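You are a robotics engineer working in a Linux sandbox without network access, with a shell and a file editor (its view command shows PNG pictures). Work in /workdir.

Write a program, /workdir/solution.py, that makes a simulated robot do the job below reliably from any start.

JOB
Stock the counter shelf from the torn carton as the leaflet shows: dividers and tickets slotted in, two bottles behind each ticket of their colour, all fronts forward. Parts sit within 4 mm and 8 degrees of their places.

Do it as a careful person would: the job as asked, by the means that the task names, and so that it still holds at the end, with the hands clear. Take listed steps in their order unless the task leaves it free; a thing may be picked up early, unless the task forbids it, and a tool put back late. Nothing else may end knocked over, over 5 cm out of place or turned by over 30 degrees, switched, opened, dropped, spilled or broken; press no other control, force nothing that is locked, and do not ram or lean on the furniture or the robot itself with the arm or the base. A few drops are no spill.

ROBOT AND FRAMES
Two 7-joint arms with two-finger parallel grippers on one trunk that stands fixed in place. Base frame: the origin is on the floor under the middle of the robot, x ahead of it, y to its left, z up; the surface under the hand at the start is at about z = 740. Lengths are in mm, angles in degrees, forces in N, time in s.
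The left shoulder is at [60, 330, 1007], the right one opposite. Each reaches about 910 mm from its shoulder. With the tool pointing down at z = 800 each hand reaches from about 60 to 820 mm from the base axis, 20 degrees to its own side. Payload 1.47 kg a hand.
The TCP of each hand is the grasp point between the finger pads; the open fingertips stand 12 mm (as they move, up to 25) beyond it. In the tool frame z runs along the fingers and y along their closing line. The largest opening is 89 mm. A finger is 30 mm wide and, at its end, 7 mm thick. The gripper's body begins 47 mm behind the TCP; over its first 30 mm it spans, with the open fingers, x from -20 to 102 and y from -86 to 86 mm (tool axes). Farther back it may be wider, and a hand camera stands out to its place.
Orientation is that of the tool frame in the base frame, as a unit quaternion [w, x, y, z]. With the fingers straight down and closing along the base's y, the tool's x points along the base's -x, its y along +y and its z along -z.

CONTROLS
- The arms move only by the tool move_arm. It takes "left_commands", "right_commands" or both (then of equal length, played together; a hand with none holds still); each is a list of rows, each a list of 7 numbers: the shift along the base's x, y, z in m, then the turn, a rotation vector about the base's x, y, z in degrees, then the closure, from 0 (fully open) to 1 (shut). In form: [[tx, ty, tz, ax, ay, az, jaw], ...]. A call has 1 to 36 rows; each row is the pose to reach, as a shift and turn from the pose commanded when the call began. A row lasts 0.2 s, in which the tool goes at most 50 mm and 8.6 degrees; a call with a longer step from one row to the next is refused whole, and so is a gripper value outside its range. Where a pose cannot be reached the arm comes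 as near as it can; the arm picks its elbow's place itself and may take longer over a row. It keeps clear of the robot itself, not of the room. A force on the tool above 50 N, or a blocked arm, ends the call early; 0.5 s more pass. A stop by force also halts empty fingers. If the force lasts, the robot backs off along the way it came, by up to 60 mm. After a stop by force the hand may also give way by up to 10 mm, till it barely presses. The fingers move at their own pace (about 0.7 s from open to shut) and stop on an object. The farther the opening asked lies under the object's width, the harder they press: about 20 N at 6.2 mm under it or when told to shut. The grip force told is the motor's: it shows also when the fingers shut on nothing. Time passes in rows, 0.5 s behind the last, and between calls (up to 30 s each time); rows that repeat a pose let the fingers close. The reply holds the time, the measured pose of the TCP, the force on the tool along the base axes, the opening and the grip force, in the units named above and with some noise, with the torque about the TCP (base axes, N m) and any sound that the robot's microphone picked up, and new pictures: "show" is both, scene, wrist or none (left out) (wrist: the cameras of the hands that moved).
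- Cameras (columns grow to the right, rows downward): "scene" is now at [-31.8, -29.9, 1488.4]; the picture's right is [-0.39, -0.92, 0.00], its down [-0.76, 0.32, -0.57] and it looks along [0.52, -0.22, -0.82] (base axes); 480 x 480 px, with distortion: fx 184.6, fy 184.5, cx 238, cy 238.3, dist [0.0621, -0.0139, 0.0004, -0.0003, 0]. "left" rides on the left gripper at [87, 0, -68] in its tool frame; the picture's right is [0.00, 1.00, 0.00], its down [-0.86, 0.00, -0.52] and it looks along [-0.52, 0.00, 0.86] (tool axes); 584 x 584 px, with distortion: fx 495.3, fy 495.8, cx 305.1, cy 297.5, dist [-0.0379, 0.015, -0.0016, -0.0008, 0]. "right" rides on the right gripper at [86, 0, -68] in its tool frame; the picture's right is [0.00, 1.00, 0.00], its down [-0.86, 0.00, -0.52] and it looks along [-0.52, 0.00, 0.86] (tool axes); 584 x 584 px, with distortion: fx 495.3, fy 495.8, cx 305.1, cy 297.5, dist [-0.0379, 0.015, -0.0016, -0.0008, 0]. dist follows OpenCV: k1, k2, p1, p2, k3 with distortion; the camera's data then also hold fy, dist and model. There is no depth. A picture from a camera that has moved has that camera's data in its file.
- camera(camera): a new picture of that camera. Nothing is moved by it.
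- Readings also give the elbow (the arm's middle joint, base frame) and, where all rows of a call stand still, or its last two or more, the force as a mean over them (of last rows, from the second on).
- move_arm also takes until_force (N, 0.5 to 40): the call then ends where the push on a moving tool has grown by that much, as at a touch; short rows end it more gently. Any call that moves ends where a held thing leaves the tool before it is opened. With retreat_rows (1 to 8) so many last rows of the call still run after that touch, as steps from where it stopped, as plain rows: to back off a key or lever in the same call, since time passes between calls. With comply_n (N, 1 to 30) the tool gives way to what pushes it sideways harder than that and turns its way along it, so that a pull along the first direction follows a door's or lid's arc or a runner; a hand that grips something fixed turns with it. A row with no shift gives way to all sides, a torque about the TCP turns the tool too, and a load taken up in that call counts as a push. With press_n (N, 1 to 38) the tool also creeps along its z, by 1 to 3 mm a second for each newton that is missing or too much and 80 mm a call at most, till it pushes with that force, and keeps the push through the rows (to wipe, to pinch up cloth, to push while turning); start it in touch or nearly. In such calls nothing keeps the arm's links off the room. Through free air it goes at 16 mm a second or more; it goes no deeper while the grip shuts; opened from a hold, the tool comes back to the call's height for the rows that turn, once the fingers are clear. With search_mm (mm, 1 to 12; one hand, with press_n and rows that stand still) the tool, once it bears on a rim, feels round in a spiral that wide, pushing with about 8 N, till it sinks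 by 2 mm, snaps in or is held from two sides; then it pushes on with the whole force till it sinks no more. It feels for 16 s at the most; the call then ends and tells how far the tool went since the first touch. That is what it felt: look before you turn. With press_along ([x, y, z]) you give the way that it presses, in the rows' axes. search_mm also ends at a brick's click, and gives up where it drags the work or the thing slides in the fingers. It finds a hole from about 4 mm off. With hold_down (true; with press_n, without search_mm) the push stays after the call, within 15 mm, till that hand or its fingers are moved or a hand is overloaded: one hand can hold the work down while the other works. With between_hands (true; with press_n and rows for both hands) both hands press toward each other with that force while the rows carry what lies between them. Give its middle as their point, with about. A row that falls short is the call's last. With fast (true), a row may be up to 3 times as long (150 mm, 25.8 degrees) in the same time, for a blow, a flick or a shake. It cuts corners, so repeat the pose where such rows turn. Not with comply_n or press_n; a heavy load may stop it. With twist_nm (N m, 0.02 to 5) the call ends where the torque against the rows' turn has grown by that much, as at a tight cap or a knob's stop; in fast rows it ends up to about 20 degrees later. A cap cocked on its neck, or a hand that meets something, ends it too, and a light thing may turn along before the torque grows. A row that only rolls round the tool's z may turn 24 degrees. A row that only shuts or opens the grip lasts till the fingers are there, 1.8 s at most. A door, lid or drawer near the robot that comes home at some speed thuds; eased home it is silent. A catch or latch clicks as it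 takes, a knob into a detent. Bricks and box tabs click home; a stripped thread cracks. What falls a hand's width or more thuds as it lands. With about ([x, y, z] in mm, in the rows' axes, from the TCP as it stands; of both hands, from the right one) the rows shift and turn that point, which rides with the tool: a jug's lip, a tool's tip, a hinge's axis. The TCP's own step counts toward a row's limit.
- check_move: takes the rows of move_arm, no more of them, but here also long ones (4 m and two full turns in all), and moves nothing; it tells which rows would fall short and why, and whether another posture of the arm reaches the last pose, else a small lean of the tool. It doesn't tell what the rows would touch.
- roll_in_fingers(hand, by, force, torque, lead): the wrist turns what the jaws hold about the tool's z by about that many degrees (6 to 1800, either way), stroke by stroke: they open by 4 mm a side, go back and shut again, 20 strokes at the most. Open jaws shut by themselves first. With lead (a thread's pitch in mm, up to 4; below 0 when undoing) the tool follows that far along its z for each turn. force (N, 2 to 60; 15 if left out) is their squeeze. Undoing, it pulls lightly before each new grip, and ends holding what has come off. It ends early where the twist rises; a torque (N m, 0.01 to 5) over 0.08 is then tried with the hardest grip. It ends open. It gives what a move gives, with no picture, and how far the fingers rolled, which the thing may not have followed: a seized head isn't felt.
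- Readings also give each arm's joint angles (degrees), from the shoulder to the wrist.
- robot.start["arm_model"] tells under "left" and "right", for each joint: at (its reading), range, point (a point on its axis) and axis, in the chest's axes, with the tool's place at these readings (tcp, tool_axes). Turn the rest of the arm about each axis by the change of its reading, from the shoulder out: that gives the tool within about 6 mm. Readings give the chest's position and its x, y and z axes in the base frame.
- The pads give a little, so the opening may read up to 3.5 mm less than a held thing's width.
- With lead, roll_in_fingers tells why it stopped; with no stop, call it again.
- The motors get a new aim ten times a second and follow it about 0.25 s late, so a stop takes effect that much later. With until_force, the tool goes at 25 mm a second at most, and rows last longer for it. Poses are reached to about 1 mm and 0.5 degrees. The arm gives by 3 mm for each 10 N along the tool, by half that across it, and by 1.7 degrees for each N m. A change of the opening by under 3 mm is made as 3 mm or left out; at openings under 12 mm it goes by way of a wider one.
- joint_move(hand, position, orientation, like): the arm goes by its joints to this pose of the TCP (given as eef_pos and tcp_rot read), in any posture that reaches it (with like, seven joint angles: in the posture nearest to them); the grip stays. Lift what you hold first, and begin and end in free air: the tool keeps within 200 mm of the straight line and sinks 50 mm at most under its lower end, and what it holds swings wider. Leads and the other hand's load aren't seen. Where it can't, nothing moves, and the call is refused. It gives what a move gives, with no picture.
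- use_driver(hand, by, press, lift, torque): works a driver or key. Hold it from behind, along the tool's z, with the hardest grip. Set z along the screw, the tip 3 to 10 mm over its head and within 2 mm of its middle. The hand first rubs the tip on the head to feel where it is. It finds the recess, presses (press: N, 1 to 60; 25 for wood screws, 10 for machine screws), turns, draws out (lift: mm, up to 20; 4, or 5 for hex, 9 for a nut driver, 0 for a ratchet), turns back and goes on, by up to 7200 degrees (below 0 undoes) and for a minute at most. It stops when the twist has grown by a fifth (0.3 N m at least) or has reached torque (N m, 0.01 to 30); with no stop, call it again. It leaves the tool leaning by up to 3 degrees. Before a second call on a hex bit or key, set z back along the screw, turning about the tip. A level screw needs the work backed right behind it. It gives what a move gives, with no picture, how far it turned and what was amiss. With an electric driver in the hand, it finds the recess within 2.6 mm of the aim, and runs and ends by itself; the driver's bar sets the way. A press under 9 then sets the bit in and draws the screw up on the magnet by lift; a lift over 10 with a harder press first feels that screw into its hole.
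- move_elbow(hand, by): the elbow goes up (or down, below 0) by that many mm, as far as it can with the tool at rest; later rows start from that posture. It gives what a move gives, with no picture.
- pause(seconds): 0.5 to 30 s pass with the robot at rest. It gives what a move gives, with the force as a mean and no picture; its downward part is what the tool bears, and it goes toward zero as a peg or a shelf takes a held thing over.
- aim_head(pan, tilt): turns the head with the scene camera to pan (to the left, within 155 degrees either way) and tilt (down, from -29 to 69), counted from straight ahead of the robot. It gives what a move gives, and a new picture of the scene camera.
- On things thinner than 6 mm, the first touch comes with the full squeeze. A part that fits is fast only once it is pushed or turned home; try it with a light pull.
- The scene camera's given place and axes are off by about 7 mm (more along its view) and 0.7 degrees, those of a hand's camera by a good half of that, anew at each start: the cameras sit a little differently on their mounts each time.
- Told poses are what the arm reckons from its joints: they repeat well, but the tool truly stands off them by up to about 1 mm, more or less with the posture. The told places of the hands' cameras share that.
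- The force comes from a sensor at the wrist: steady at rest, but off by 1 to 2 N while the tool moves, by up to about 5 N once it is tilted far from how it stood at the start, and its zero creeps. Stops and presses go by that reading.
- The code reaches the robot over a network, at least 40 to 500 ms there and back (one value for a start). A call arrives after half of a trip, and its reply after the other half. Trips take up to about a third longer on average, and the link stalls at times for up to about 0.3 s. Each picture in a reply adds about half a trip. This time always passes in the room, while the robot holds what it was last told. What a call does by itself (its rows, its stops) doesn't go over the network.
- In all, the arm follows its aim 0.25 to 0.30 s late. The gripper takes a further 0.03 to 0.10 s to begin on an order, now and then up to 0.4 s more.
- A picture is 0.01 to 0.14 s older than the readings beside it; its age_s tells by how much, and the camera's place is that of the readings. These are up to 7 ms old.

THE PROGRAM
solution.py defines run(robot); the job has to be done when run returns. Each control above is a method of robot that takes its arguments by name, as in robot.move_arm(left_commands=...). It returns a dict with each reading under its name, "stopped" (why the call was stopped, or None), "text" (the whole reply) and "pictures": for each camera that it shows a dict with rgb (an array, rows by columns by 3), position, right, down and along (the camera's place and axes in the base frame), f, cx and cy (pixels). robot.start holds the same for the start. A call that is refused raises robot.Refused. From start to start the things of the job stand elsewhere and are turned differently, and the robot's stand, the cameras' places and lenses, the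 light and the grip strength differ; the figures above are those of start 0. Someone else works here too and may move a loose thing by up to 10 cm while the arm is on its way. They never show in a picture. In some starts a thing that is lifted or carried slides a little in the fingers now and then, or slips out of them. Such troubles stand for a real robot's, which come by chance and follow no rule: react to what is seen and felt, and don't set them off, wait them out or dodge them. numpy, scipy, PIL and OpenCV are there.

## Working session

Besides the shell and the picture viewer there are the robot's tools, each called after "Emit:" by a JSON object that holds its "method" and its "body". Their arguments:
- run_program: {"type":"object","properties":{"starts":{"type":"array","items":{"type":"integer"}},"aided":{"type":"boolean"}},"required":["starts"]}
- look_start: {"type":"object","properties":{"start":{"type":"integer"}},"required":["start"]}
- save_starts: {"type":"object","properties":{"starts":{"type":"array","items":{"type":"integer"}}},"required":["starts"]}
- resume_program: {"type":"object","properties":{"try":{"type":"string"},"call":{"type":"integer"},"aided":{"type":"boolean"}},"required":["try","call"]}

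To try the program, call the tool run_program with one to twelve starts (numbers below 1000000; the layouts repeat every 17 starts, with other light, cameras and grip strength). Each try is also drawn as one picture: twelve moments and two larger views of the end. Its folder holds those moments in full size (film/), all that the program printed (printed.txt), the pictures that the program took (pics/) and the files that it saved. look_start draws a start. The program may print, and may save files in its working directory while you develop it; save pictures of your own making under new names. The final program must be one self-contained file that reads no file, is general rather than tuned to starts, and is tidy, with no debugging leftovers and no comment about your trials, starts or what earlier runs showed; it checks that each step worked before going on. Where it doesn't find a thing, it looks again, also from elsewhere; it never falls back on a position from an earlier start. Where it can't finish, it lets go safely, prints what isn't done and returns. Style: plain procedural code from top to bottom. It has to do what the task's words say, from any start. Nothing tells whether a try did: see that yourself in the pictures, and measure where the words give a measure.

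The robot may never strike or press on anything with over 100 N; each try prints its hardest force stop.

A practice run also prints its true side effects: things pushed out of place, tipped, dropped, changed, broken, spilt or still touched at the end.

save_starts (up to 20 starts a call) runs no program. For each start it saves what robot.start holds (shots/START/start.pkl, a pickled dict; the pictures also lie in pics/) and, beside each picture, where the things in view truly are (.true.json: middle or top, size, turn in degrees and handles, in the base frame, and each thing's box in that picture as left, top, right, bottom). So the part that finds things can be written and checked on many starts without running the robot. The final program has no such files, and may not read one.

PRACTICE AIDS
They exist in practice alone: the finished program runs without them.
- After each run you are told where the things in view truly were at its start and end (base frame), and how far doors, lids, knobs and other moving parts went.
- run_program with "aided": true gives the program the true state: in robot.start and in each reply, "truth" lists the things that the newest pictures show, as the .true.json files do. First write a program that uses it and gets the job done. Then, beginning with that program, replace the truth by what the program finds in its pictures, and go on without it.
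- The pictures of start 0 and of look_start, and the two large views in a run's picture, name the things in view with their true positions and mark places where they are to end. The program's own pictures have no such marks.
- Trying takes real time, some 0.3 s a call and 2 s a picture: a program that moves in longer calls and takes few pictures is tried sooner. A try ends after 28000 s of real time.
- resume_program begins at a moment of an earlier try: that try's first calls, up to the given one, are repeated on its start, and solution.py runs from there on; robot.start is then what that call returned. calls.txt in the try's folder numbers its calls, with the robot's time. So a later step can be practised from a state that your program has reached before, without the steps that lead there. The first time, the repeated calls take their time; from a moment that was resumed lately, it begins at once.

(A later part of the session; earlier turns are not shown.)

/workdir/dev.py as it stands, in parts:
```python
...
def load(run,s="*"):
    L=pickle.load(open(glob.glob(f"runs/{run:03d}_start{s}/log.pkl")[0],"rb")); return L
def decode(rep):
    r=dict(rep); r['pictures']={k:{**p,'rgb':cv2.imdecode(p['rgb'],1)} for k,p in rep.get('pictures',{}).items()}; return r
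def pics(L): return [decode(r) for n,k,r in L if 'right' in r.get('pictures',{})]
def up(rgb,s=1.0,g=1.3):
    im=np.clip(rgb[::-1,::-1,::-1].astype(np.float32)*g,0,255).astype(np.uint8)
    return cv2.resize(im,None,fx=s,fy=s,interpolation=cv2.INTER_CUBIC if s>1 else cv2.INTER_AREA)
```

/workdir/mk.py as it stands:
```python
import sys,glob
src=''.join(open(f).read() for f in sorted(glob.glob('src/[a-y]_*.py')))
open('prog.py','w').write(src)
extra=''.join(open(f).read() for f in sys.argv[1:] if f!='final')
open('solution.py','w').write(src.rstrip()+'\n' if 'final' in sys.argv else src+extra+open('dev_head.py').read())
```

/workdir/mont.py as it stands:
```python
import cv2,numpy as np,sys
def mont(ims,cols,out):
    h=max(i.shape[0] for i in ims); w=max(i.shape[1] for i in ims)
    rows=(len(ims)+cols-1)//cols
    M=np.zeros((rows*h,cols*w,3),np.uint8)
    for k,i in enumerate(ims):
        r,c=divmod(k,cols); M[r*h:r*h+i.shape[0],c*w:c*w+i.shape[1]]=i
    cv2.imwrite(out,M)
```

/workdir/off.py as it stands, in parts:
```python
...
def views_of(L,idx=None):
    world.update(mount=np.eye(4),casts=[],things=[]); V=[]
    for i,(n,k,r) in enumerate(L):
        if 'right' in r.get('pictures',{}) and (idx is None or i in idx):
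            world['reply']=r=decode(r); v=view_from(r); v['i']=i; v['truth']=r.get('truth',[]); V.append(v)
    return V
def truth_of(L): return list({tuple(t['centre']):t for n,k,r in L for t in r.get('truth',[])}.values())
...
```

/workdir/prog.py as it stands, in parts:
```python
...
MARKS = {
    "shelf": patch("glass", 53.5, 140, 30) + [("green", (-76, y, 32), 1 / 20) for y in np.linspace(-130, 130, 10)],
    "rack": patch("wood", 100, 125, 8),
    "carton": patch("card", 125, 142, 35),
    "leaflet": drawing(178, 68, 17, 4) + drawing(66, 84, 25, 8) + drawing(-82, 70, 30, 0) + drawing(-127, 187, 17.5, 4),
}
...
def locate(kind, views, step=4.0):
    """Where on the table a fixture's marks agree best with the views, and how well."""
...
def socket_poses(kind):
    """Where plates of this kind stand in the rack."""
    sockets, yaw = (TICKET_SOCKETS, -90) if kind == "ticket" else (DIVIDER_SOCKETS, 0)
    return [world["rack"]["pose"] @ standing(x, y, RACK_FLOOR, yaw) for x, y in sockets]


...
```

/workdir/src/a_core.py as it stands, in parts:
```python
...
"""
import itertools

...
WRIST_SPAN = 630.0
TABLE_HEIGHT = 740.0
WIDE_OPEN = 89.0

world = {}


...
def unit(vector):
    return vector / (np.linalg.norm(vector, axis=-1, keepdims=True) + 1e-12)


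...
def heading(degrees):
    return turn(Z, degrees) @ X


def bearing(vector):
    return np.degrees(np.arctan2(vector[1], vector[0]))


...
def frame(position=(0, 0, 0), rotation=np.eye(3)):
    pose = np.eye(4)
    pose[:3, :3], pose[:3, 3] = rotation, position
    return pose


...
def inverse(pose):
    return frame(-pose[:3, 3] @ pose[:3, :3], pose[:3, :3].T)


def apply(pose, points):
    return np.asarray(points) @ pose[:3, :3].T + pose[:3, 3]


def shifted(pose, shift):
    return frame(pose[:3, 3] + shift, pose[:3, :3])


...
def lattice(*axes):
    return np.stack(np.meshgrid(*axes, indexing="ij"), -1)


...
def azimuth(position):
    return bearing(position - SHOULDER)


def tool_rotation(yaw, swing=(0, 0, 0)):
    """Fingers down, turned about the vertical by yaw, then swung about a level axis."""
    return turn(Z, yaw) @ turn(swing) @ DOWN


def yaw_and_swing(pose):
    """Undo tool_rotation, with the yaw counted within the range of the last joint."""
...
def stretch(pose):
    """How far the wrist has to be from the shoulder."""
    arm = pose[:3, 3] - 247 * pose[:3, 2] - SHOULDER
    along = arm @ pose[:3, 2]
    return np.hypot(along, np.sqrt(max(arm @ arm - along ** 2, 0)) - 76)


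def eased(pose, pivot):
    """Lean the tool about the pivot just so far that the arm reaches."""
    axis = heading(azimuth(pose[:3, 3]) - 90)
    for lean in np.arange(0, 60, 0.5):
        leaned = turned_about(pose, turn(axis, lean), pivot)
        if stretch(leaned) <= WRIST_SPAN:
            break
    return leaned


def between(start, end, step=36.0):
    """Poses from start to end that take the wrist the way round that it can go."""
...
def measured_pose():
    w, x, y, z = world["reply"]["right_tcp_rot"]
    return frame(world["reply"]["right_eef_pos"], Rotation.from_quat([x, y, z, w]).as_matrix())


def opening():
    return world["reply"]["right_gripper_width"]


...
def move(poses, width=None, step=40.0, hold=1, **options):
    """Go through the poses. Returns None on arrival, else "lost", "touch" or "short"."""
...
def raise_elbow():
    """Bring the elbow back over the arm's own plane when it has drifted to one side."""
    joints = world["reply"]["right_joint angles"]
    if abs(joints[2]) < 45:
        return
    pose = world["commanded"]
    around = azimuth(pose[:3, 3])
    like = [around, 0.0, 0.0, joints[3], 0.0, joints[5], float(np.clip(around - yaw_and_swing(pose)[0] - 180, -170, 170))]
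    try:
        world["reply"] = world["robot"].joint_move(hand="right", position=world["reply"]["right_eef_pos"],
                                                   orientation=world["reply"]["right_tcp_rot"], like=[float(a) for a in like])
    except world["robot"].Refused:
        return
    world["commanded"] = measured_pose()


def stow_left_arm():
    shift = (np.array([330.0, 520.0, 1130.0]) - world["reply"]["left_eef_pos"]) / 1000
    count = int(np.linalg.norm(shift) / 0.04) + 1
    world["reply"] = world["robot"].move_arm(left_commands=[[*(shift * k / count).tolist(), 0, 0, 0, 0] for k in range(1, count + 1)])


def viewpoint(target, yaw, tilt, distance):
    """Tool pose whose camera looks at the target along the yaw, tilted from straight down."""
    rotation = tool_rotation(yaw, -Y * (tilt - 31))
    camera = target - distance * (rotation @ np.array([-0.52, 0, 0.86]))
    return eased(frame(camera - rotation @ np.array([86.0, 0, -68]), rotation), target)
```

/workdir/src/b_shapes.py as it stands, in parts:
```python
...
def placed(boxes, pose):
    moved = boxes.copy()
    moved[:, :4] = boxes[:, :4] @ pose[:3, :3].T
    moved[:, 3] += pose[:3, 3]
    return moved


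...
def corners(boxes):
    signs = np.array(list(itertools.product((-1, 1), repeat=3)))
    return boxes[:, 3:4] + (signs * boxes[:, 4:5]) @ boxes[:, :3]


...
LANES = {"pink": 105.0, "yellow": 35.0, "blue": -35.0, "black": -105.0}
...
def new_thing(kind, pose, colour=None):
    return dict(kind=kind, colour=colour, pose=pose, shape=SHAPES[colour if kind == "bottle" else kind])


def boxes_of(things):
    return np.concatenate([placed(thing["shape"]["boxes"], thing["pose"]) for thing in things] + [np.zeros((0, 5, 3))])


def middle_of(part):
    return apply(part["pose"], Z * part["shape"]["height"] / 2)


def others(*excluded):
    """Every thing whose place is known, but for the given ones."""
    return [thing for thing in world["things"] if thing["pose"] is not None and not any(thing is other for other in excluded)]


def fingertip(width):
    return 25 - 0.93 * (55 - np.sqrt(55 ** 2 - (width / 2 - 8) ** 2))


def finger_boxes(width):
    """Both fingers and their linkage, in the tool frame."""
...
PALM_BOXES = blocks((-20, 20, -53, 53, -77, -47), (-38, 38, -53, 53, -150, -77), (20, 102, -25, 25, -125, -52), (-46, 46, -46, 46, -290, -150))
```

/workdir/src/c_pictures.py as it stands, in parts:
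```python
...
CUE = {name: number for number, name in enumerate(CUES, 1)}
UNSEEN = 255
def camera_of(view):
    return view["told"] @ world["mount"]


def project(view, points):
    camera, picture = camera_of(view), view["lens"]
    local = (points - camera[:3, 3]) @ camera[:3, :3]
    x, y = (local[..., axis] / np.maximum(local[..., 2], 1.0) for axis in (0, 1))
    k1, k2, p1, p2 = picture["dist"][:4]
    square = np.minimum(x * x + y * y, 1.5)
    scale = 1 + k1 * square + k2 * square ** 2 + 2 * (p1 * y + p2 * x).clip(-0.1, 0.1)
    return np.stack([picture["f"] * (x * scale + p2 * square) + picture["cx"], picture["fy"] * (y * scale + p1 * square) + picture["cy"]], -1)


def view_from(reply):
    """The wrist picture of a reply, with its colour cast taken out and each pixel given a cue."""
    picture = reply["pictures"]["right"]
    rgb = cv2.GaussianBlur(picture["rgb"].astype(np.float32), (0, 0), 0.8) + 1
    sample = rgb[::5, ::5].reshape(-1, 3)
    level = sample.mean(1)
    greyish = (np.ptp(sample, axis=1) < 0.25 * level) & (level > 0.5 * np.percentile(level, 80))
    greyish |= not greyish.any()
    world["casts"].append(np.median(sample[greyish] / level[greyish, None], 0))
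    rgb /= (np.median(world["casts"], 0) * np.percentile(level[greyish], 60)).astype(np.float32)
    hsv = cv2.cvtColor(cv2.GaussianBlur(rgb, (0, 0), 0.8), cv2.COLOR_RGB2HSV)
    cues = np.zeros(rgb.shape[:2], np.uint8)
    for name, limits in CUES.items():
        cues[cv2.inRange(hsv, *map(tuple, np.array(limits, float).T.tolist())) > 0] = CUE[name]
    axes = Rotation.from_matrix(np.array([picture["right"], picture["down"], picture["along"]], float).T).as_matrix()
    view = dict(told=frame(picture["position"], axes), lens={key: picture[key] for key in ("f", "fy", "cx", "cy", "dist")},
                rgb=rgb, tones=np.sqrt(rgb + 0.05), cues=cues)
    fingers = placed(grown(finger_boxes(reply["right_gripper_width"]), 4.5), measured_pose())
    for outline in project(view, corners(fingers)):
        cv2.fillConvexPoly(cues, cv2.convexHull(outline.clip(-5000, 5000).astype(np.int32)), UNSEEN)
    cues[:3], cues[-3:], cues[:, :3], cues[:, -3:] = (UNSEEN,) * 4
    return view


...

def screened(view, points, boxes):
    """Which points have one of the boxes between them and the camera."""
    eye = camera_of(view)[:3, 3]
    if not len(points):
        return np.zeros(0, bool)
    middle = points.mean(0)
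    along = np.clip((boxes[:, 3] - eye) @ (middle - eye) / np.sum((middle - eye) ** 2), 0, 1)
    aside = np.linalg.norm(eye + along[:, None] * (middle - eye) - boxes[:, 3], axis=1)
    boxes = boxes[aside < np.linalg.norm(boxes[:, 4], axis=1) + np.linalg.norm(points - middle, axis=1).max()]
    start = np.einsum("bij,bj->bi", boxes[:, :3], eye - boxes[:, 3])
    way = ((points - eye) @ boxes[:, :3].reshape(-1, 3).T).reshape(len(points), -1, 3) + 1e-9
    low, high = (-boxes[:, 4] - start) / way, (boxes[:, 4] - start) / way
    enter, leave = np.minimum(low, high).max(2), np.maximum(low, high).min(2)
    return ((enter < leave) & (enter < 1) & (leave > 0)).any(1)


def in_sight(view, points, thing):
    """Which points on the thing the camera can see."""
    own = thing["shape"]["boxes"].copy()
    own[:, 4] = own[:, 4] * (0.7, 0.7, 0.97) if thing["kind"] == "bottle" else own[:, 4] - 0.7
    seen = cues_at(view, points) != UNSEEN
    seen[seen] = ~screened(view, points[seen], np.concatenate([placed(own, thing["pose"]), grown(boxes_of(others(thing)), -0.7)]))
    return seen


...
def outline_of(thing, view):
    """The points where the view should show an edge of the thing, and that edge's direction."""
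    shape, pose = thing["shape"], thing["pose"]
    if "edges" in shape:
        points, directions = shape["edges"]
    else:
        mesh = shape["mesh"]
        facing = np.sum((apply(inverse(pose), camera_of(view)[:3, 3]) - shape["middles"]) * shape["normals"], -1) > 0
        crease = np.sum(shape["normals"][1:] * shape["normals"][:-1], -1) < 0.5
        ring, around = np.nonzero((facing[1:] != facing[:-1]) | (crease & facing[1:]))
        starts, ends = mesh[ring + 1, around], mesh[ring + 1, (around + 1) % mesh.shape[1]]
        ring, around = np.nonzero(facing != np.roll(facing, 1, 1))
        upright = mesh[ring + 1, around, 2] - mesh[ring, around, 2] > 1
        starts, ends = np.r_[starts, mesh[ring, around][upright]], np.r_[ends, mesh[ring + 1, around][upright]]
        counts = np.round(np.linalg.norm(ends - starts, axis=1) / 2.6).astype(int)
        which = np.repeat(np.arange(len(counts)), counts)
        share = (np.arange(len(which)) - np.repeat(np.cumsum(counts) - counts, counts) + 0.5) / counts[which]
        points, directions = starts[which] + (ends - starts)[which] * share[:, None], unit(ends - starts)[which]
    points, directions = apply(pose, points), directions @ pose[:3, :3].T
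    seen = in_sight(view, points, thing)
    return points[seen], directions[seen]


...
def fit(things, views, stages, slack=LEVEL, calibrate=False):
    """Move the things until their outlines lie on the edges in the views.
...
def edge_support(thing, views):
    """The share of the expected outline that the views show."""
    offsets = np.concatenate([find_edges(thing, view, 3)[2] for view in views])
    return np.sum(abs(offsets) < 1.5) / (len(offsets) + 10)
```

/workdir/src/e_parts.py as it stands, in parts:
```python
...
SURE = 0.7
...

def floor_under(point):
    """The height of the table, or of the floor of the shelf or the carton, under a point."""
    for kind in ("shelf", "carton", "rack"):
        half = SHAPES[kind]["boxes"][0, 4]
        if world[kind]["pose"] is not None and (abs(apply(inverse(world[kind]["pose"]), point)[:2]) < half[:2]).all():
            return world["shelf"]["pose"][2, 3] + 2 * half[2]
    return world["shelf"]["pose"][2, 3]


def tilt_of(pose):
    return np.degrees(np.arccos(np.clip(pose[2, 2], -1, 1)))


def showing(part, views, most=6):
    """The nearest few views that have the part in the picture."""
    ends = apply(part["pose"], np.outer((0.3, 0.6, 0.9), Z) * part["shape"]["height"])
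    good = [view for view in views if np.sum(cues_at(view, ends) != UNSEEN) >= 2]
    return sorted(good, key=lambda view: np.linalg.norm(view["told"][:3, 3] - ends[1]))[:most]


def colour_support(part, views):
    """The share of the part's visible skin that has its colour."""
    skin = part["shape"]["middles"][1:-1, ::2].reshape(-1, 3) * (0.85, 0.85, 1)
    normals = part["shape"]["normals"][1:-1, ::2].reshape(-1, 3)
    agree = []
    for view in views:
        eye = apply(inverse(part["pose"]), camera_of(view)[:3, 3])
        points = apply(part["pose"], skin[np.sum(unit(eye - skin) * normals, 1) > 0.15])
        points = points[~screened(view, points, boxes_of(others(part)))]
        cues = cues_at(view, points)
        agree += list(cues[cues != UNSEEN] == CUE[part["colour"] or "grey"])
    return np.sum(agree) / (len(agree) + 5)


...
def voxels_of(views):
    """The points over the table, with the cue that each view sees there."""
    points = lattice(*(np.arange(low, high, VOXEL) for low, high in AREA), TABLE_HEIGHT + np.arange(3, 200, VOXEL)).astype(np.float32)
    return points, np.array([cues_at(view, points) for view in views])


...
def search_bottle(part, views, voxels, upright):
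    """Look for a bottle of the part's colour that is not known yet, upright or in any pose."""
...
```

```bash
cd /workdir && cat exp1.py; echo ------; cat exp_motion.py | head -250; echo -----; cat dev.py; ls runs shots | head -60
```

```text
def run(robot):
    world.update(robot=robot, reply=robot.start, jaw=0.0); world['commanded']=measured_pose()
    stow_left_arm()
    move([shifted(world['commanded'], Z*(1120-world['commanded'][2,3]))])
    raise_elbow()
    def go(p):
        move([eased(q,q[:3,3]) for q in between(world['commanded'],p)],show='wrist',hold=2)
        raise_elbow()
    def polar(a,r): return SHOULDER*[1,1,0]+heading(a)*r+Z*(TABLE_HEIGHT+40)
    for a in (38,12,-14,-38): go(viewpoint(polar(a,680),a-22,35,560))
    for a,r,dy in ((-28,640,-80),(-35,450,-120),(-30,400,-180),(5,400,-180),(38,450,-190),(25,620,-270),(-5,680,-270)): go(viewpoint(polar(a,r),a+dy,30,480))
    d=max([t['centre'] for e in _LOG for t in e[2].get('truth',[]) if 'divider' in t['name']],key=lambda c:c[1])
    rack=np.array([d[0],d[1]-100,740.]); sh=rack+[-20,-300,0]
    for t,y in ((sh+[0,0,40],-250),(sh+[-20,0,40],-170),(sh+[-20,0,40],-90),(sh+[0,0,40],-20),(rack+[0,0,30],-10),(rack+[0,0,30],-90),(rack+[0,0,30],-170)):
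        go(viewpoint(t,y,31,340))
------
import numpy as np, cv2, pickle
from scipy.spatial.transform import Rotation as Rot
DOWN = np.diag([-1.0, 1.0, -1.0])
UP = np.array([0.0, 0.0, 1.0])
SHOULDER = np.array([60.0, -330.0, 1007.0])
SPAN = 632.0
S = {}
LOG = []
def turn(axis, deg): return Rot.from_rotvec(np.asarray(axis, float) * deg, degrees=True).as_matrix()
def heading(deg): return np.array([np.cos(np.radians(deg)), np.sin(np.radians(deg)), 0.0])
def tool(yaw, lean=0.0): return turn(UP, yaw) @ turn([0, -1, 0], lean) @ DOWN
def azimuth(p): return np.degrees(np.arctan2(p[1] - SHOULDER[1], p[0] - SHOULDER[0]))
def split(p, R):
    swing = Rot.align_vectors([R[:, 2]], [-UP])[0]
    flat = swing.inv().as_matrix() @ R @ DOWN
    mid = azimuth(p) - 155
    yaw = np.degrees(np.arctan2(flat[1, 0], flat[0, 0]))
    return mid + (yaw - mid + 180) % 360 - 180, swing.as_rotvec(degrees=True)
def stretch(p, R):
    d = p - 247 * R[:, 2] - SHOULDER
    a = d @ R[:, 2]
    return np.hypot(a, np.sqrt(max(d @ d - a * a, 0)) - 76)
def eased(p, R, below=0.0):
    pivot = p - UP * below
    axis = heading(azimuth(p) - 90)
    for lean in np.arange(0, 60, 0.5):
        Q = turn(axis, lean)
        if stretch(pivot + Q @ (p - pivot), Q @ R) <= SPAN: break
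    return pivot + Q @ (p - pivot), Q @ R
def measured(hand='right'):
    r = S['last']; w, x, y, z = r[hand + '_tcp_rot']
    return np.array(r[hand + '_eef_pos'], float), Rot.from_quat([x, y, z, w]).as_matrix()
def play(robot, poses, opening=None, step=40.0, hold=1, **options):
    if opening is not None: S['jaw'] = float(np.clip(1 - opening / 89.0, 0, 1))
    path = []; p0, R0 = S['pose']
    for p, R in poses:
        w = Rot.from_matrix(R @ R0.T).as_rotvec(degrees=True)
        n = int(max(1, np.ceil(np.linalg.norm(p - p0) / step), np.ceil(np.linalg.norm(w) / 8.2)))
        path += [(p0 + (p - p0) * k / n, turn(w, k / n) @ R0) for k in range(1, n + 1)]
        p0, R0 = p, R
    path += [path[-1]] * hold
    while path:
        part, path = path[:36], path[36:]
        p0, R0 = S['pose']
        rows = [[*map(float, (p - p0) / 1000), *map(float, Rot.from_matrix(R @ R0.T).as_rotvec(degrees=True)), S['jaw']] for p, R in part]
        opts = {k: v for k, v in options.items() if k != 'show' or not path}
        r = S['last'] = robot.move_arm(right_commands=rows, **opts)
        p1, R1 = measured()
        err = p1 - part[-1][0]
        S['pose'] = (p1, R1) if r['stopped'] or np.linalg.norm(err) > 5 else part[-1]
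        extra = [l for l in r['text'].split('\n') if not l.startswith(('left_', 'right_', 'chest', 'head', 'time_s', 'right joints'))]
        print(f"  t{r['time_s']} {np.round(part[-1][0],1)} err {np.round(err,1)} w{r['right_gripper_width']} g{r['right_grasp_force']} F{r['right_wrist_force']} T{r['right_ft_torque']} j{np.round(r['right_joint angles']).astype(int).tolist()} el{r['right_elbow'][2]}", r['stopped'] or '', extra or '')
        LOG.append(r)
        if r['stopped']: break
    return r
def line(a, b, below=0.0):
    (p0, R0), (p1, R1) = a, b
    (y0, s0), (y1, s1) = split(p0, R0), split(p1, R1)
    n = int(max(1, np.ceil(np.linalg.norm(p1 - p0) / 36), np.ceil((abs(y1 - y0) + np.linalg.norm(s1 - s0)) / 7.5)))
    return [eased(p0 + (p1 - p0) * t, turn(s0 + (s1 - s0) * t, 1) @ tool(y0 + (y1 - y0) * t), below) for t in np.arange(1, n + 1) / n]
def route(poses, below=0.0):
    out = []
    for a, b in zip(poses, poses[1:]): out += line(a, b, below)
    return out
def at(pose, z): return np.array([pose[0][0], pose[0][1], z]), pose[1]
def up(pose, dz): return pose[0] + UP * dz, pose[1]
-----
import numpy as np, cv2, pickle, glob
from mont import mont
def load(run,s="*"):
    L=pickle.load(open(glob.glob(f"runs/{run:03d}_start{s}/log.pkl")[0],"rb")); return L
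def decode(rep):
    r=dict(rep); r['pictures']={k:{**p,'rgb':cv2.imdecode(p['rgb'],1)} for k,p in rep.get('pictures',{}).items()}; return r
def pics(L): return [decode(r) for n,k,r in L if 'right' in r.get('pictures',{})]
def up(rgb,s=1.0,g=1.3):
    im=np.clip(rgb[::-1,::-1,::-1].astype(np.float32)*g,0,255).astype(np.uint8)
    return cv2.resize(im,None,fx=s,fy=s,interpolation=cv2.INTER_CUBIC if s>1 else cv2.INTER_AREA)
runs:
002_start1
003_start0
004_start2
005_start0
005_start14
005_start8
006_start7
007_start1
007_start2
007_start3
007_start7
008_start2
008_start3
008_start4
008_start5
009_start12
009_start16
009_start2
009_start6
009_start7
009_start9

shots:
0
1
10
11
12
13
14
15
16
2
3
4
5
6
7
8
9
```

View /workdir/start0/pics/000_scene.png

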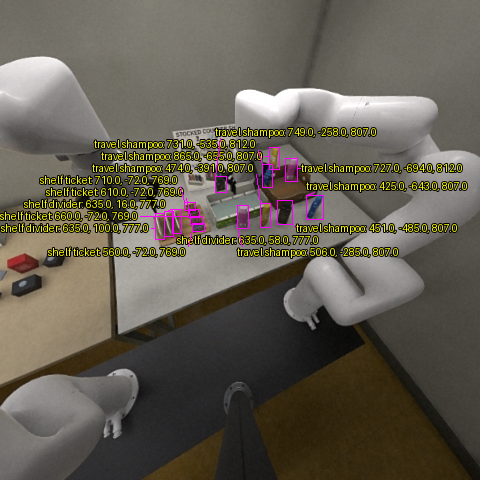

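```bash
cd /workdir && cat lay.py mont.py t3.py; ls shots/0 shots/0/pics; python3 - <<'E'
import json,glob
for s in range(17):
    T={}
    for f in glob.glob(f'shots/{s}/pics/*.true.json'):
        d=json.load(open(f))
        for t in (d if isinstance(d,list) else d.get('things',d)):
            T[tuple(t['centre'])]=t
    T=list(T.values())
    d=max([t['centre'] for t in T if 'divider' in t['name']],key=lambda c:c[1])
    sh=(d[0]-20,d[1]-400)
    print(s,sh,' '.join(f"({t['centre'][0]:.0f},{t['centre'][1]:.0f},{t['centre'][2]-807:.0f},{t['yaw']:.0f})" for t in T if 'shamp' in t['name']))
print(T[0])
E
```

```text
import json,numpy as np,cv2,glob
from mont import mont
def layout(s):
    T={}
    for f in glob.glob(f'shots/{s}/pics/*.true.json'):
        d=json.load(open(f)); d=d if isinstance(d,list) else d.get('things',d)
        for t in d: T[(t['name'],tuple(t.get('centre',t.get('top',[0]))))]=t
    return list(T.values())
if __name__=='__main__':
  ims=[]
  for s in range(17):
    im=np.full((330,400,3),255,np.uint8); k=.33
    P=lambda x,y:(int((300-y)*k),int((1100-x)*k))
    L=layout(s)
    d=max([t['centre'] for t in L if 'divider' in t['name']],key=lambda c:c[1]); rack=np.array([d[0],d[1]-100]); sh=rack+[-20,-300]
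    cv2.rectangle(im,P(*(rack-[100,125])),P(*(rack+[100,125])),(0,128,255),1)
    cv2.rectangle(im,P(*(sh-[82,144])),P(*(sh+[70,144])),(0,160,0),1)
    c=sh+[36,-324]; cv2.rectangle(im,P(*(c-[125,142])),P(*(c+[125,142])),(0,60,120),1)
    n=0
    for t in L:
        if 'shampoo' in t['name']:
            n+=1; c=t['centre']; a=np.radians(t['yaw']); u=np.array([np.cos(a),np.sin(a)]); v=np.array([u[1],-u[0]])
            cv2.fillPoly(im,[np.array([P(*(c[:2]+27*i*u+16*j*v)) for i,j in((1,1),(1,-1),(-1,-1),(-1,1))])],(200,0,0)); cv2.line(im,P(*c[:2]),P(*(c[:2]+40*v)),(0,0,255),1)
    cv2.circle(im,P(60,-330),int(708*k),(150,150,150),1)
    cv2.putText(im,f'{s} n={n}',(5,15),0,.5,(0,0,0)); cv2.rectangle(im,(0,0),(399,329),(0,0,0),1)
    ims.append(im)
  mont(ims,5,'v/lay.png')
import cv2,numpy as np,sys
def mont(ims,cols,out):
    h=max(i.shape[0] for i in ims); w=max(i.shape[1] for i in ims)
    rows=(len(ims)+cols-1)//cols
    M=np.zeros((rows*h,cols*w,3),np.uint8)
    for k,i in enumerate(ims):
        r,c=divmod(k,cols); M[r*h:r*h+i.shape[0],c*w:c*w+i.shape[1]]=i
    cv2.imwrite(out,M)
from off import *
L=load(9,9); v0=views_of(L)[-1]; rel=inverse(measured_pose())@v0['told']
G=lattice(np.arange(260,931,25.),np.arange(-870,300,25.),[740.]).reshape(-1,3); r=np.linalg.norm((G-SHOULDER)[:,:2],axis=1); G=G[(r<900)]
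wt=np.where(G[:,1]<0,1,.35)*np.where((G[:,0]>830)&(G[:,1]>-300),.1,1)
def polar(a,r): return SHOULDER*[1,1,0]+heading(a)*r+Z*780
C=[]
for a in range(-50,56,10):
  for r in range(350,751,100):
    for dy in (-25,-60,-90,-120,-180,-240,-270,-300):
      for tilt in (20,30,40):
        p=viewpoint(polar(a,r),a+dy,tilt,540); q=p[:3,3]; y,sw=yaw_and_swing(p); rr=np.linalg.norm((q-SHOULDER)[:2])
        if q[2]<1080 or q[1]<-690 or q[1]>200 or rr<380 or q[0]<280 or not -305<y-azimuth(q)<-20 or np.linalg.norm(sw)>22 or abs(y-a-dy)>60: continue
        v=dict(v0,told=p@rel); s=np.all([cues_at(v,G+Z*z+d)!=UNSEEN for z in (50,135) for d in (Y*20,-Y*20)],0)
        C.append(((a,r,dy,tilt),s,unit(G+Z*90-v['told'][:3,3]),p))
print(len(C))
def val(S):
    M=sum(c[1][:,None,None]*(np.eye(3)-c[2][:,:,None]*c[2][:,None,:]) for c in S); e=np.linalg.eigvalsh(M)[:,0]; n=sum(c[1]*1 for c in S)
    return (wt*(1-np.exp(-e/.25))*(1-np.exp(-n/1.8))).sum()/wt.sum(),n,e
S=[]
for k in range(14): S.append(max(C[::1],key=lambda c:val(S+[c])[0] if len(S) else c[1]@wt))
for it in range(1):
  for k in range(14): R=S[:k]+S[k+1:]; S[k]=max(C,key=lambda c:val(R+[c])[0])
f,n,e=val(S); print(f,np.percentile(n[wt==1],[1,5,25,50]),np.percentile(e[wt==1],[1,5,25,50]).round(2))
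for c in sorted(S,key=lambda c:(-c[0][2],c[0][0])): print(c[0],c[3][:3,3].round(),round(yaw_and_swing(c[3])[0]),yaw_and_swing(c[3])[1].round())
shots/0:
pics
start.pkl

shots/0/pics:
000_left.json
000_left.png
000_left.true.json
000_right.json
000_right.png
000_right.true.json
000_scene.json
000_scene.png
000_scene.true.json
0 (615.0, -300.0) (506,-285,0,62) (727,-694,5,70) (865,-655,0,-164) (474,-391,0,-68) (425,-643,0,-69) (731,-535,5,-154) (749,-258,0,-73) (451,-485,0,-135)
1 (565.0, -250.0) (709,-374,0,167) (574,-609,5,27) (503,-425,1,31) (377,-513,0,56) (658,-642,5,106) (696,-294,0,-118) (680,-213,0,-85)
2 (615.0, -300.0) (791,-373,0,86) (581,-646,5,8) (715,-584,5,56) (459,-543,0,-95) (441,-684,0,-109) (575,-801,0,-151) (581,-539,5,36) (807,-600,0,-94)
3 (565.0, -250.0) (558,-586,5,-175) (574,-661,5,-46) (735,-220,0,-45) (383,-657,0,174) (705,-398,0,-82) (676,-647,5,79) (415,-547,0,176)
4 (565.0, -200.0) (411,-323,0,106) (579,-476,5,91) (523,-550,5,71) (699,-212,0,85) (883,-465,0,66) (537,-740,0,11) (320,-242,0,174) (398,-167,0,70)
5 (565.0, -250.0) (714,-248,0,11) (323,-622,0,172) (543,-509,5,162) (383,-330,0,179) (594,-790,0,-132) (689,-606,5,-35) (411,-519,0,-47) (405,-446,0,-174)
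6 (565.0, -250.0) (412,-519,0,144) (643,-684,5,20) (536,-632,5,175) (684,-205,0,1) (487,-417,0,133) (696,-493,5,-38) (415,-395,0,-86) (700,-365,0,-77)
7 (615.0, -150.0) (847,-424,0,-81) (620,-545,5,-117) (730,-420,5,50) (802,-24,0,-90) (426,-205,0,99) (508,-219,0,-116) (714,-551,5,175) (728,-137,0,155)
8 (615.0, -250.0) (505,-276,0,32) (733,-649,5,-150) (676,-499,5,-23) (836,-529,0,-145) (492,-395,0,-92) (568,-650,5,-77) (610,-778,0,-128) (568,-533,5,-160)
9 (615.0, -250.0) (566,-779,0,-114) (667,-675,5,-61) (746,-273,0,30) (520,-405,0,144) (789,-512,0,109) (889,-594,0,-160) (711,-506,5,-92) (418,-526,0,-112)
10 (615.0, -300.0) (751,-333,0,-89) (511,-481,0,-42) (694,-628,5,-131) (548,-817,0,11) (433,-623,0,76) (619,-554,5,-21)
11 (565.0, -250.0) (341,-269,0,6) (805,-474,0,2) (302,-568,0,-20) (395,-526,0,178) (681,-647,5,4) (674,-482,5,-56) (429,-194,0,-134)
12 (565.0, -250.0) (750,-560,0,171) (382,-310,0,89) (716,-372,0,-21) (527,-489,5,-21) (508,-783,0,-131) (776,-484,0,-135) (661,-655,5,-161) (695,-204,0,69)
13 (565.0, -200.0) (314,-383,0,7) (712,-481,5,-32) (626,-597,5,-166) (583,-435,5,134) (540,-586,5,172) (709,-582,5,15) (704,-307,0,-41) (320,-561,0,85)
14 (565.0, -250.0) (739,-309,0,-47) (635,-675,5,156) (679,-393,0,31) (453,-377,0,63) (342,-443,0,-136) (522,-646,5,-103) (741,-481,0,126) (429,-691,0,-173)
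15 (565.0, -250.0) (290,-434,0,-89) (770,-612,0,88) (523,-577,5,142) (621,-669,5,-175) (421,-715,0,150) (412,-473,0,-166) (703,-363,0,-117) (671,-495,5,-82)
16 (565.0, -300.0) (704,-366,0,-131) (807,-537,0,40) (508,-828,0,178) (699,-444,0,12) (584,-599,5,-102) (685,-664,5,-100) (432,-330,0,-67) (418,-817,0,-92)
{'name': 'shelf divider', 'centre': [585.0, 100.0, 777.0], 'size': [4.0, 133.0, 58.0], 'yaw': -90.0, 'tilt': 0, 'foot_top_z': [748.0, 806.0], 'box': [220, 239, 242, 396]}
```

```bash
cd /workdir && python3 - <<'E'
from dev import *
L=load(9,2); P=pics(L)
ims=[up(p['pictures']['right']['rgb'],0.6) for p in P[1:13]]
cv2.imwrite('v/a.png',np.vstack([np.hstack(ims[i:i+4]) for i in (0,4,8)]))
E
```

```text
(no output)
```

View /workdir/v/a.png

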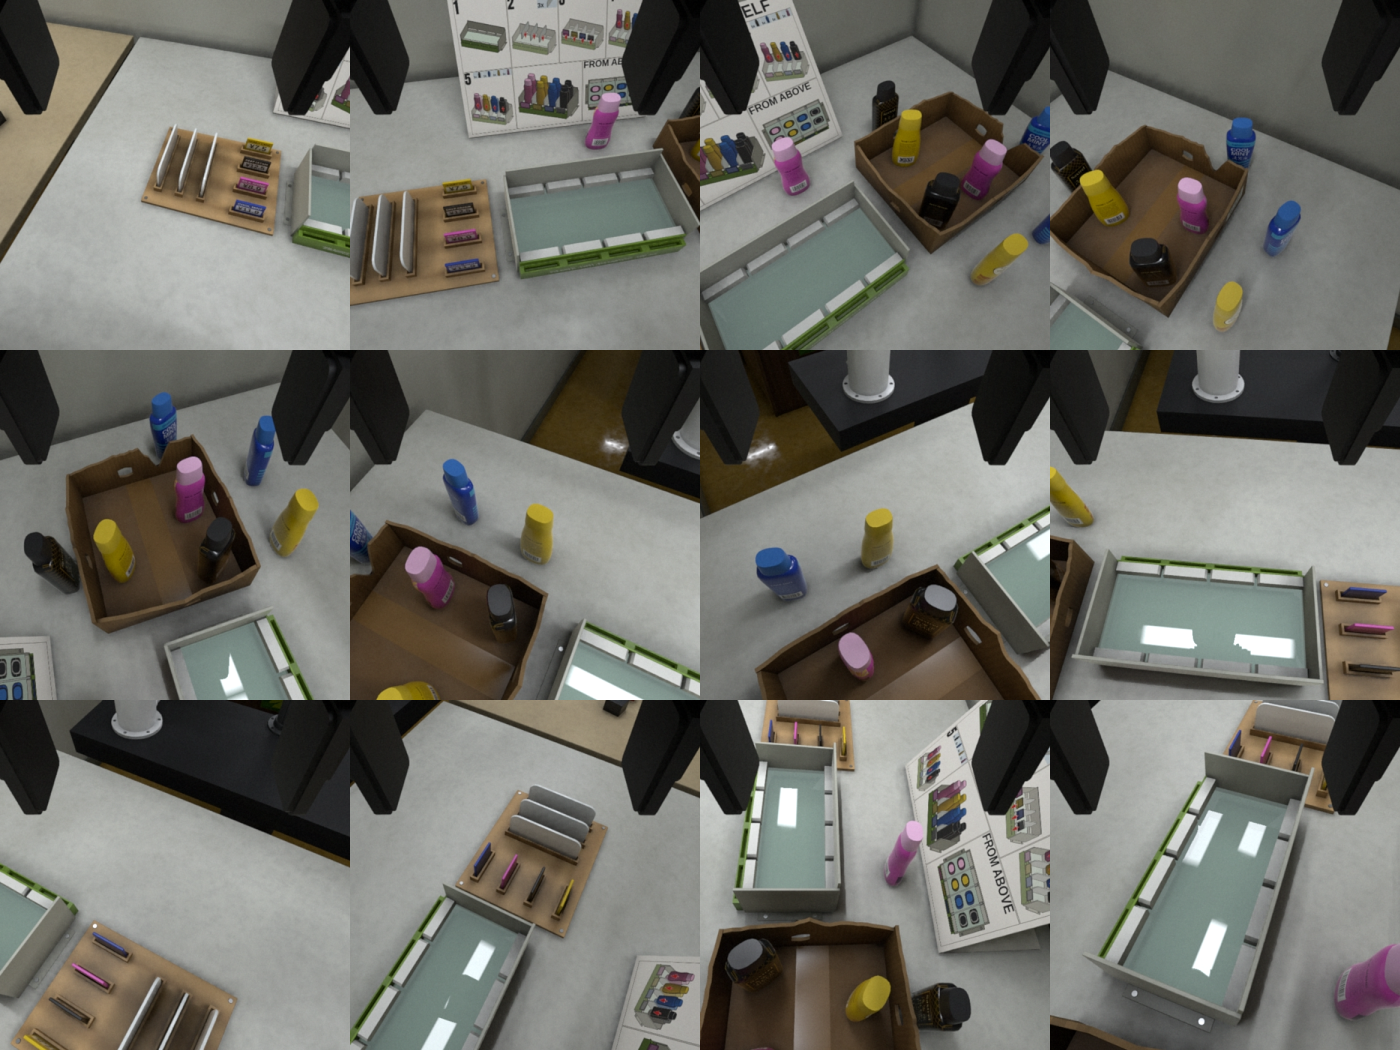

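```bash
cd /workdir && python3 - <<'E'
import re
def sub(f,a,b,n=1):
    s=open(f).read(); assert a in s,(f,a); open(f,'w').write(s.replace(a,b) if n==0 else s.replace(a,b,n))
sub('src/a_core.py','''    if abs(joints[2]) < 45:
        return''','''    if abs(joints[2]) < 45 or abs(joints[1]) < 10:
        return''')
sub('src/a_core.py','''def eased(pose, pivot):''','''def tilt_of(axis):
    return np.degrees(np.arccos(np.clip(axis[2], -1, 1)))


def reachable(pose):
    return (tilt_of(-pose[:3, 2]) < 66 and 200 < stretch(pose) <= WRIST_SPAN
            and -310 < yaw_and_swing(pose)[0] - azimuth(pose[:3, 3]) < -20)


def eased(pose, pivot):''')
sub('src/a_core.py','''    camera = target - distance * (rotation @ np.array([-0.52, 0, 0.86]))
    return eased(frame(camera - rotation @ np.array([86.0, 0, -68]), rotation), target)''','''    return eased(frame(target - rotation @ (LENS + distance * SIGHT), rotation), target)''')
sub('src/a_core.py','''WIDE_OPEN = 89.0
''','''WIDE_OPEN = 89.0
LENS = np.array([86.0, 0.0, -68.0])
SIGHT = np.array([-0.52, 0.0, 0.86])
''')
sub('src/e_parts.py','''def tilt_of(pose):
    return np.degrees(np.arccos(np.clip(pose[2, 2], -1, 1)))


''','')
sub('src/c_pictures.py','''def screened(view, points, boxes):
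    """Which points have one of the boxes between them and the camera."""
    eye = camera_of(view)[:3, 3]
''','''def screened(eye, points, boxes):
    """Which points have one of the boxes between them and the eye."""
''')
sub('src/c_pictures.py','''def project(view, points):''','''def eye_of(view):
    return camera_of(view)[:3, 3]


def project(view, points):''')
sub('src/c_pictures.py','~screened(view, points[seen]','~screened(eye_of(view), points[seen]')
sub('src/c_pictures.py','camera_of(view)[:3, 3]) - shape','eye_of(view)) - shape')
sub('src/e_parts.py','camera_of(view)[:3, 3]','eye_of(view)')
sub('src/e_parts.py','screened(view,','screened(eye_of(view),',0)
sub('src/c_pictures.py','''    fingers = placed(''','''    rays = lattice(np.arange(len(cues)) - picture["cy"], np.arange(len(cues)) - picture["cx"], [picture["f"]])[:, :, 0] @ axes.T[[1, 0, 2]]
    off_table = rays[..., 0] * (view["told"][2, 3] - TABLE_HEIGHT) < rays[..., 2] * (view["told"][0, 3] - TABLE_FRONT)
    cues[off_table & (cues == CUE["black"])] = UNSEEN
    fingers = placed(''')
sub('src/a_core.py','''TABLE_HEIGHT = 740.0
''','''TABLE_HEIGHT = 740.0
TABLE_FRONT = 245.0
''')
E
cat > src/f_travel.py <<'E'
# ------------------------------------------------------------------ keeping clear of things

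MAP_CORNER = np.array([0, -1100])
MAP_SIZE = np.array([1200, 1700])
WALLS = (440.0, -605.0)  # the back and right walls, from the middle of the shelf


def relief(things):
    """The height of the highest thing over each square millimetre of the table."""
    heights = np.full(MAP_SIZE, table_height(), np.float32)
    boxes = boxes_of(things)
    for box, ends in zip(boxes, corners(boxes)[..., :2]):
        (x0, y0), (x1, y1) = (np.clip(end - MAP_CORNER, 0, MAP_SIZE).astype(int) for end in (ends.min(0), ends.max(0) + 1))
        start = (lattice(np.arange(x0, x1) + MAP_CORNER[0], np.arange(y0, y1) + MAP_CORNER[1], [0.0])[:, :, 0] - box[3]) @ box[:3].T
        low, high = ((side * box[4] - start) / (box[:3, 2] + 1e-9) for side in (-1, 1))
        enter, leave = np.minimum(low, high).max(2), np.maximum(low, high).min(2)
        heights[x0:x1, y0:y1] = np.maximum(heights[x0:x1, y0:y1], np.where(enter < leave, leave, 0))
    return heights


def widened(heights, margin):
    return cv2.dilate(heights, np.ones((2 * margin + 1, 2 * margin + 1), np.uint8))


def height_at(heights, points):
    cells = np.clip(np.round(points[..., :2]) - MAP_CORNER, 0, MAP_SIZE - 1).astype(int)
    return heights[cells[..., 0], cells[..., 1]]


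def skin_of(boxes, spacing):
    """Points all over the faces of the boxes."""
    points = []
    for box in boxes:
        grid = lattice(*(np.linspace(-1, 1, int(2 * half / spacing) + 2) for half in box[4])).reshape(-1, 3)
        points.append(box[3] + (grid[abs(grid).max(1) == 1] * box[4]) @ box[:3])
    return np.concatenate(points)


@functools.cache
def hand_points(width):
    return np.concatenate([skin_of(finger_boxes(width), 5), skin_of(PALM_BOXES, 8)])


def headroom(pose, points, heights):
    """How far the points, carried by the tool at this pose, are above the relief."""
    points = apply(pose, points)
    if world["shelf"]["pose"] is not None:
        x, y, _ = apply(inverse(world["shelf"]["pose"]), points).T
        if x.max() > WALLS[0] or y.min() < WALLS[1]:
            return -np.inf
    return (points[:, 2] - height_at(heights, points)).min()


def route(end, points, heights, bow):
    """Up, across in a bow and down again, just so high that the points stay above the relief."""
    start = world["commanded"]
    aside = heading(bearing(end[:3, 3] - start[:3, 3] + X * 0.1) + 90)
    level = min(start[2, 3], end[2, 3])
    while level < 1260:
        first, last = (shifted(pose, Z * max(0, level - pose[2, 3])) for pose in (start, end))
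        line = [first] + between(first, last)
        across = [shifted(pose, aside * bow * np.sin(t)) for pose, t in zip(line, np.linspace(0, np.pi, len(line)))]
        up, across, down = ([eased(pose, pose[:3, 3]) for pose in leg] for leg in (between(start, first), across, between(last, end)))
        lack = -min(headroom(pose, points, heights) for pose in across)
        if min(pose[0, 3] for pose in across) < min(start[0, 3], end[0, 3], TABLE_FRONT + 90) - 1:
            return None
        if lack <= 0:
            return up + across + across[-1:] + down[:-1] + [end]
        level += min(lack + 3, 60)
    return None


def travel(end, width=None, load=None):
    """Take the hand, and what it holds, over everything to the pose. Returns what move returns."""
    heights = widened(relief(others(load)), 16)
    points = hand_points(round(max(width or 0, opening())))
    if load is not None:
        points = np.concatenate([points, skin_of(placed(load["shape"]["boxes"], inverse(load["grip"])), 8)])
    floor = table_height() + (140 if load is None or load["kind"] == "bottle" else 0)
    bows = (0, 70, -70, 140, -140)
    routes = (route(end, points, np.maximum(heights, floor) + 32, bow) for bow in bows)
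    routes = (poses for poses in routes if poses)
    if load is None:
        poses = next(routes, None)
    else:
        poses = min(routes, default=None, key=lambda poses: np.sum(
            1 + ((height_at(heights, np.array(poses)[:, :3, 3]) - table_height()) / 45) ** 2))
    return move(poses, width) if poses else "short"


E
sed -i 's/^import itertools/import functools\nimport itertools/' src/a_core.py
python3 - <<'E'
def sub(f,a,b,n=1):
    s=open(f).read(); assert a in s,(f,a); open(f,'w').write(s.replace(a,b) if n==0 else s.replace(a,b,n))
sub('/workdir/src/e_parts.py','''def floor_under(point):''','''def table_height():
    return TABLE_HEIGHT if world["shelf"]["pose"] is None else world["shelf"]["pose"][2, 3]


def floor_under(point):''')
sub('/workdir/src/e_parts.py','''            return world["shelf"]["pose"][2, 3] + 2 * half[2]
    return world["shelf"]["pose"][2, 3]''','''            return table_height() + 2 * half[2]
    return table_height()''')
E
cat > src/g_looking.py <<'E'
# ------------------------------------------------------------------ looking

# Places of the hand for an overview (x, y, yaw). Those on the right are counted from the shelf's y.
LEFT_OUTLOOKS = ((450, -200, -20), (380, 120, -30), (450, 150, -60), (410, -80, -90), (380, -110, -60), (580, -110, -60), (450, -140, -100))
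RIGHT_OUTLOOKS = ((600, -200, -120), (640, -290, -160), (560, -60, -200), (630, -80, -250), (410, -280, -270), (340, -300, -310),
                  (480, -360, -330), (560, -360, -320))
LEAST_SCORE = {"shelf": 0.7, "rack": 0.3, "carton": 0.3, "leaflet": 0.2}


def snapshot():
    return view_from(world["robot"].camera(camera="right"), world["reply"])


def look_from(poses):
    views = []
    for pose in poses:
        travel(pose, WIDE_OPEN)
        views.append(snapshot())
        raise_elbow()
    return views


def outlooks(places, shift):
    poses = [frame((x + shift[0], y + shift[1], 1150), tool_rotation(yaw, -Y * 9)) for x, y, yaw in places]
    return [eased(pose, pose[:3, 3]) for pose in poses]


def overview(shift=(0, 0)):
    """Views of the whole table. The shelf is found on the way, as it tells where the wall is."""
    views = look_from(outlooks(LEFT_OUTLOOKS, shift))
    if world["shelf"]["pose"] is None:
        score, pose = locate("shelf", views)
        if score < LEAST_SCORE["shelf"]:
            return views
        world["shelf"]["pose"] = pose
    return views + look_from(outlooks(RIGHT_OUTLOOKS, (shift[0], world["shelf"]["pose"][1, 3] + shift[1])))


def find_fixtures():
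    """Find shelf, rack, carton and leaflet. Returns the views, or None if one stays unfound."""
    views = []
    for shift in ((0, 0), (60, 50), (-30, -50)):
        views += overview(shift)
        for kind in MARKS:
            score, pose = locate(kind, views)
            world[kind]["pose"] = pose if score > LEAST_SCORE[kind] else None
        if all(world[kind]["pose"] is not None for kind in MARKS):
            return views
    return None


def calibrate():
    """Fit the shelf, the rack and the camera's seat from close by. Returns the views, or None on a poor fit."""
    shelf, rack = world["shelf"], world["rack"]
    views = []
    for aside in (0, -25):
        views += look_from([viewpoint(apply(thing["pose"], (x, 0, 35)), yaw + aside, 31, 340) for thing, x, yaw in (
            (shelf, 0, -250), (shelf, -20, -170), (shelf, -20, -90), (shelf, 0, -20), (rack, 0, -10), (rack, 0, -90), (rack, 0, -170))])
        for stages in (((4, 14), (4, 8)), ((3, 4), (3, 0), (2, 0), (2, 0)), ()):
            for plate, pose in zip(parts("divider") + parts("ticket"), socket_poses("divider") + socket_poses("ticket")):
                plate["pose"] = pose
            fit([shelf, rack], views, stages, calibrate=True)
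        if min(edge_support(shelf, views), edge_support(rack, views)) > SURE:
            return views
    return None


def read_tickets(views):
    """Give each ticket in the rack the colour that it shows."""
    tickets = parts("ticket")
    shares = np.zeros((len(tickets), len(LANES)))
    for (i, ticket), (j, colour) in itertools.product(enumerate(tickets), enumerate(LANES)):
        ticket["colour"] = colour
        shares[i, j] = colour_support(ticket, showing(ticket, views))
    for i, j in zip(*optimize.linear_sum_assignment(-shares)):
        tickets[i]["colour"] = list(LANES)[j]


def find_bottles(views):
    voxels = voxels_of(views)
    for upright, bottle in itertools.product((True, False), parts("bottle")):
        if bottle["pose"] is None:
            search_bottle(bottle, views, voxels, upright)


def vantages(part):
    """Two viewpoints that show the part well, from opposite sides where the arm can get there."""
    middle, axes = middle_of(part), part["pose"][:3, :3]
    side = unit(axes[:, 1 if abs(axes[2, 1]) < 0.8 else 0] * (1, 1, 0))
    points = apply(part["pose"], part["shape"]["mesh"][1:-1, 2::5].reshape(-1, 3))
    boxes, heights = boxes_of(others(part)), widened(relief(others()), 16)
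    choices = []
    for yaw, tilt in itertools.product(range(0, 360, 15), (20, 35, 50)):
        pose = viewpoint(middle, yaw, tilt, 300)
        if reachable(pose) and headroom(pose, hand_points(WIDE_OPEN), heights) > 32:
            eye = apply(pose, LENS)
            choices.append((pose, unit(eye - middle), 1.2 - screened(eye, points, boxes).mean()))
    poses = []
    for way in (-side, side) if choices else ():
        poses.append(max(choices, key=lambda choice: choice[2] * (0.2 + choice[1] @ unit(way + 0.6 * Z)))[0])
    return sorted(poses, key=lambda pose: abs(yaw_and_swing(pose)[0] - yaw_and_swing(world["commanded"])[0]))


E
python3 - <<'E'
def sub(f,a,b,n=1):
    s=open(f).read(); assert a in s,(f,a); open(f,'w').write(s.replace(a,b) if n==0 else s.replace(a,b,n))
sub('/workdir/src/g_looking.py','''    return view_from(world["robot"].camera(camera="right"), world["reply"])''','''    return view_from(world["robot"].camera(camera="right")["pictures"]["right"])''')
sub('/workdir/src/c_pictures.py','''def view_from(reply):
    """The wrist picture of a reply, with its colour cast taken out and each pixel given a cue."""
    picture = reply["pictures"]["right"]
''','''def view_from(picture):
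    """A wrist picture with its colour cast taken out and each pixel given a cue."""
''')
sub('/workdir/src/c_pictures.py','finger_boxes(reply["right_gripper_width"])','finger_boxes(opening())')
sub('/workdir/src/b_shapes.py','''def fingertip(width):''','''def parts(*kinds):
    return [thing for thing in world["things"] if thing["kind"] in kinds]


def fingertip(width):''')
sub('/workdir/off.py','''    for i,(n,k,r) in enumerate(L):
        if 'right' in r.get('pictures',{}) and (idx is None or i in idx):
            world['reply']=r=decode(r); v=view_from(r)''','''    for i,(n,k,r) in enumerate(L):
        if 'right_eef_pos' in r: world['reply']=r
        if 'right' in r.get('pictures',{}) and (idx is None or i in idx):
            r=decode(r); v=view_from(r['pictures']['right'])''')
E
cat > exp2.py <<'E'
def run(robot):
    world.update(robot=robot, reply=robot.start, jaw=0.0, mount=np.eye(4), casts=[])
    world["commanded"] = measured_pose()
    world.update({kind: new_thing(kind, None) for kind in MARKS})
    world["things"] = [world[kind] for kind in MARKS] + [new_thing(kind, None) for kind in ["divider"] * 3 + ["ticket"] * 4]
    world["things"] += [new_thing("bottle", None, colour) for colour in LANES for _ in range(2)]
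    stow_left_arm()
    views = find_fixtures()
    print('FIX', [(k, world[k]['pose'][:3,3].round().tolist()) for k in MARKS])
    close = calibrate()
    read_tickets(close)
    print('TICK', [t['colour'] for t in parts('ticket')])
    find_bottles(views + close)
    print('BOT', [(b['colour'], None if b['pose'] is None else middle_of(b).round().tolist()) for b in parts('bottle')])
    for b in parts('bottle') + parts('ticket')[::2] + parts('divider')[1:2]:
        if b['pose'] is not None:
            print('INSPECT', len(_LOG), b['kind'], b['colour'], b['pose'].round(4).tolist())
            look_from(vantages(b))
E
python3 mk.py exp2.py && python3 -c "import solution"
```

```text
(no output)
```

Emit:
{"method": "run_program", "body": {"starts": [7], "aided": true}}

```text
start 7: the program ran to its end; ended at 226 s after 82 calls; force stops 0; side effects: none; picture: runs/010_start7/film.png
truly, at the start (base frame, mm): shelf divider middle [635.0, 250.0, 777.0], turned -90.0 degrees; shelf divider middle [635.0, 208.0, 777.0], turned -90.0 degrees; shelf divider middle [635.0, 166.0, 777.0], turned -90.0 degrees; shelf ticket middle [610.0, 78.0, 769.0], turned -90.0 degrees; travel shampoo middle [847.0, -424.0, 807.0], turned -81.0 degrees; travel shampoo middle [620.0, -545.0, 812.0], turned -117.0 degrees; shelf ticket middle [710.0, 78.0, 769.0], turned -90.0 degrees; travel shampoo middle [730.0, -420.0, 812.0], turned 50.0 degrees; travel shampoo middle [802.0, -24.0, 807.0], turned -90.0 degrees; shelf ticket middle [560.0, 78.0, 769.0], turned -90.0 degrees; travel shampoo middle [426.0, -205.0, 807.0], turned 99.0 degrees; travel shampoo middle [508.0, -219.0, 807.0], turned -116.0 degrees; shelf ticket middle [660.0, 78.0, 769.0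], turned -90.0 degrees; travel shampoo middle [714.0, -551.0, 812.0], turned 175.0 degrees; travel shampoo middle [728.0, -137.0, 807.0], turned 155.0 degrees
truly, at the end (base frame, mm): shelf divider middle [635.0, 250.0, 777.0], turned -90.0 degrees; shelf divider middle [635.0, 208.0, 777.0], turned -90.0 degrees; shelf divider middle [635.0, 166.0, 777.0], turned -90.0 degrees; shelf ticket middle [610.0, 78.0, 769.0], turned -90.0 degrees; travel shampoo middle [847.0, -424.0, 807.0], turned -81.0 degrees; travel shampoo middle [620.0, -545.0, 812.0], turned -117.0 degrees; shelf ticket middle [710.0, 78.0, 769.0], turned -90.0 degrees; travel shampoo middle [730.0, -420.0, 812.0], turned 50.0 degrees; travel shampoo middle [802.0, -24.0, 807.0], turned -90.0 degrees; shelf ticket middle [560.0, 78.0, 769.0], turned -90.0 degrees; shelf ticket middle [660.0, 78.0, 769.0], turned -90.0 degrees; travel shampoo middle [714.0, -551.0, 812.0], turned 175.0 degrees; travel shampoo middle [728.0, -137.0, 807.0], turned 155.0 degrees
```

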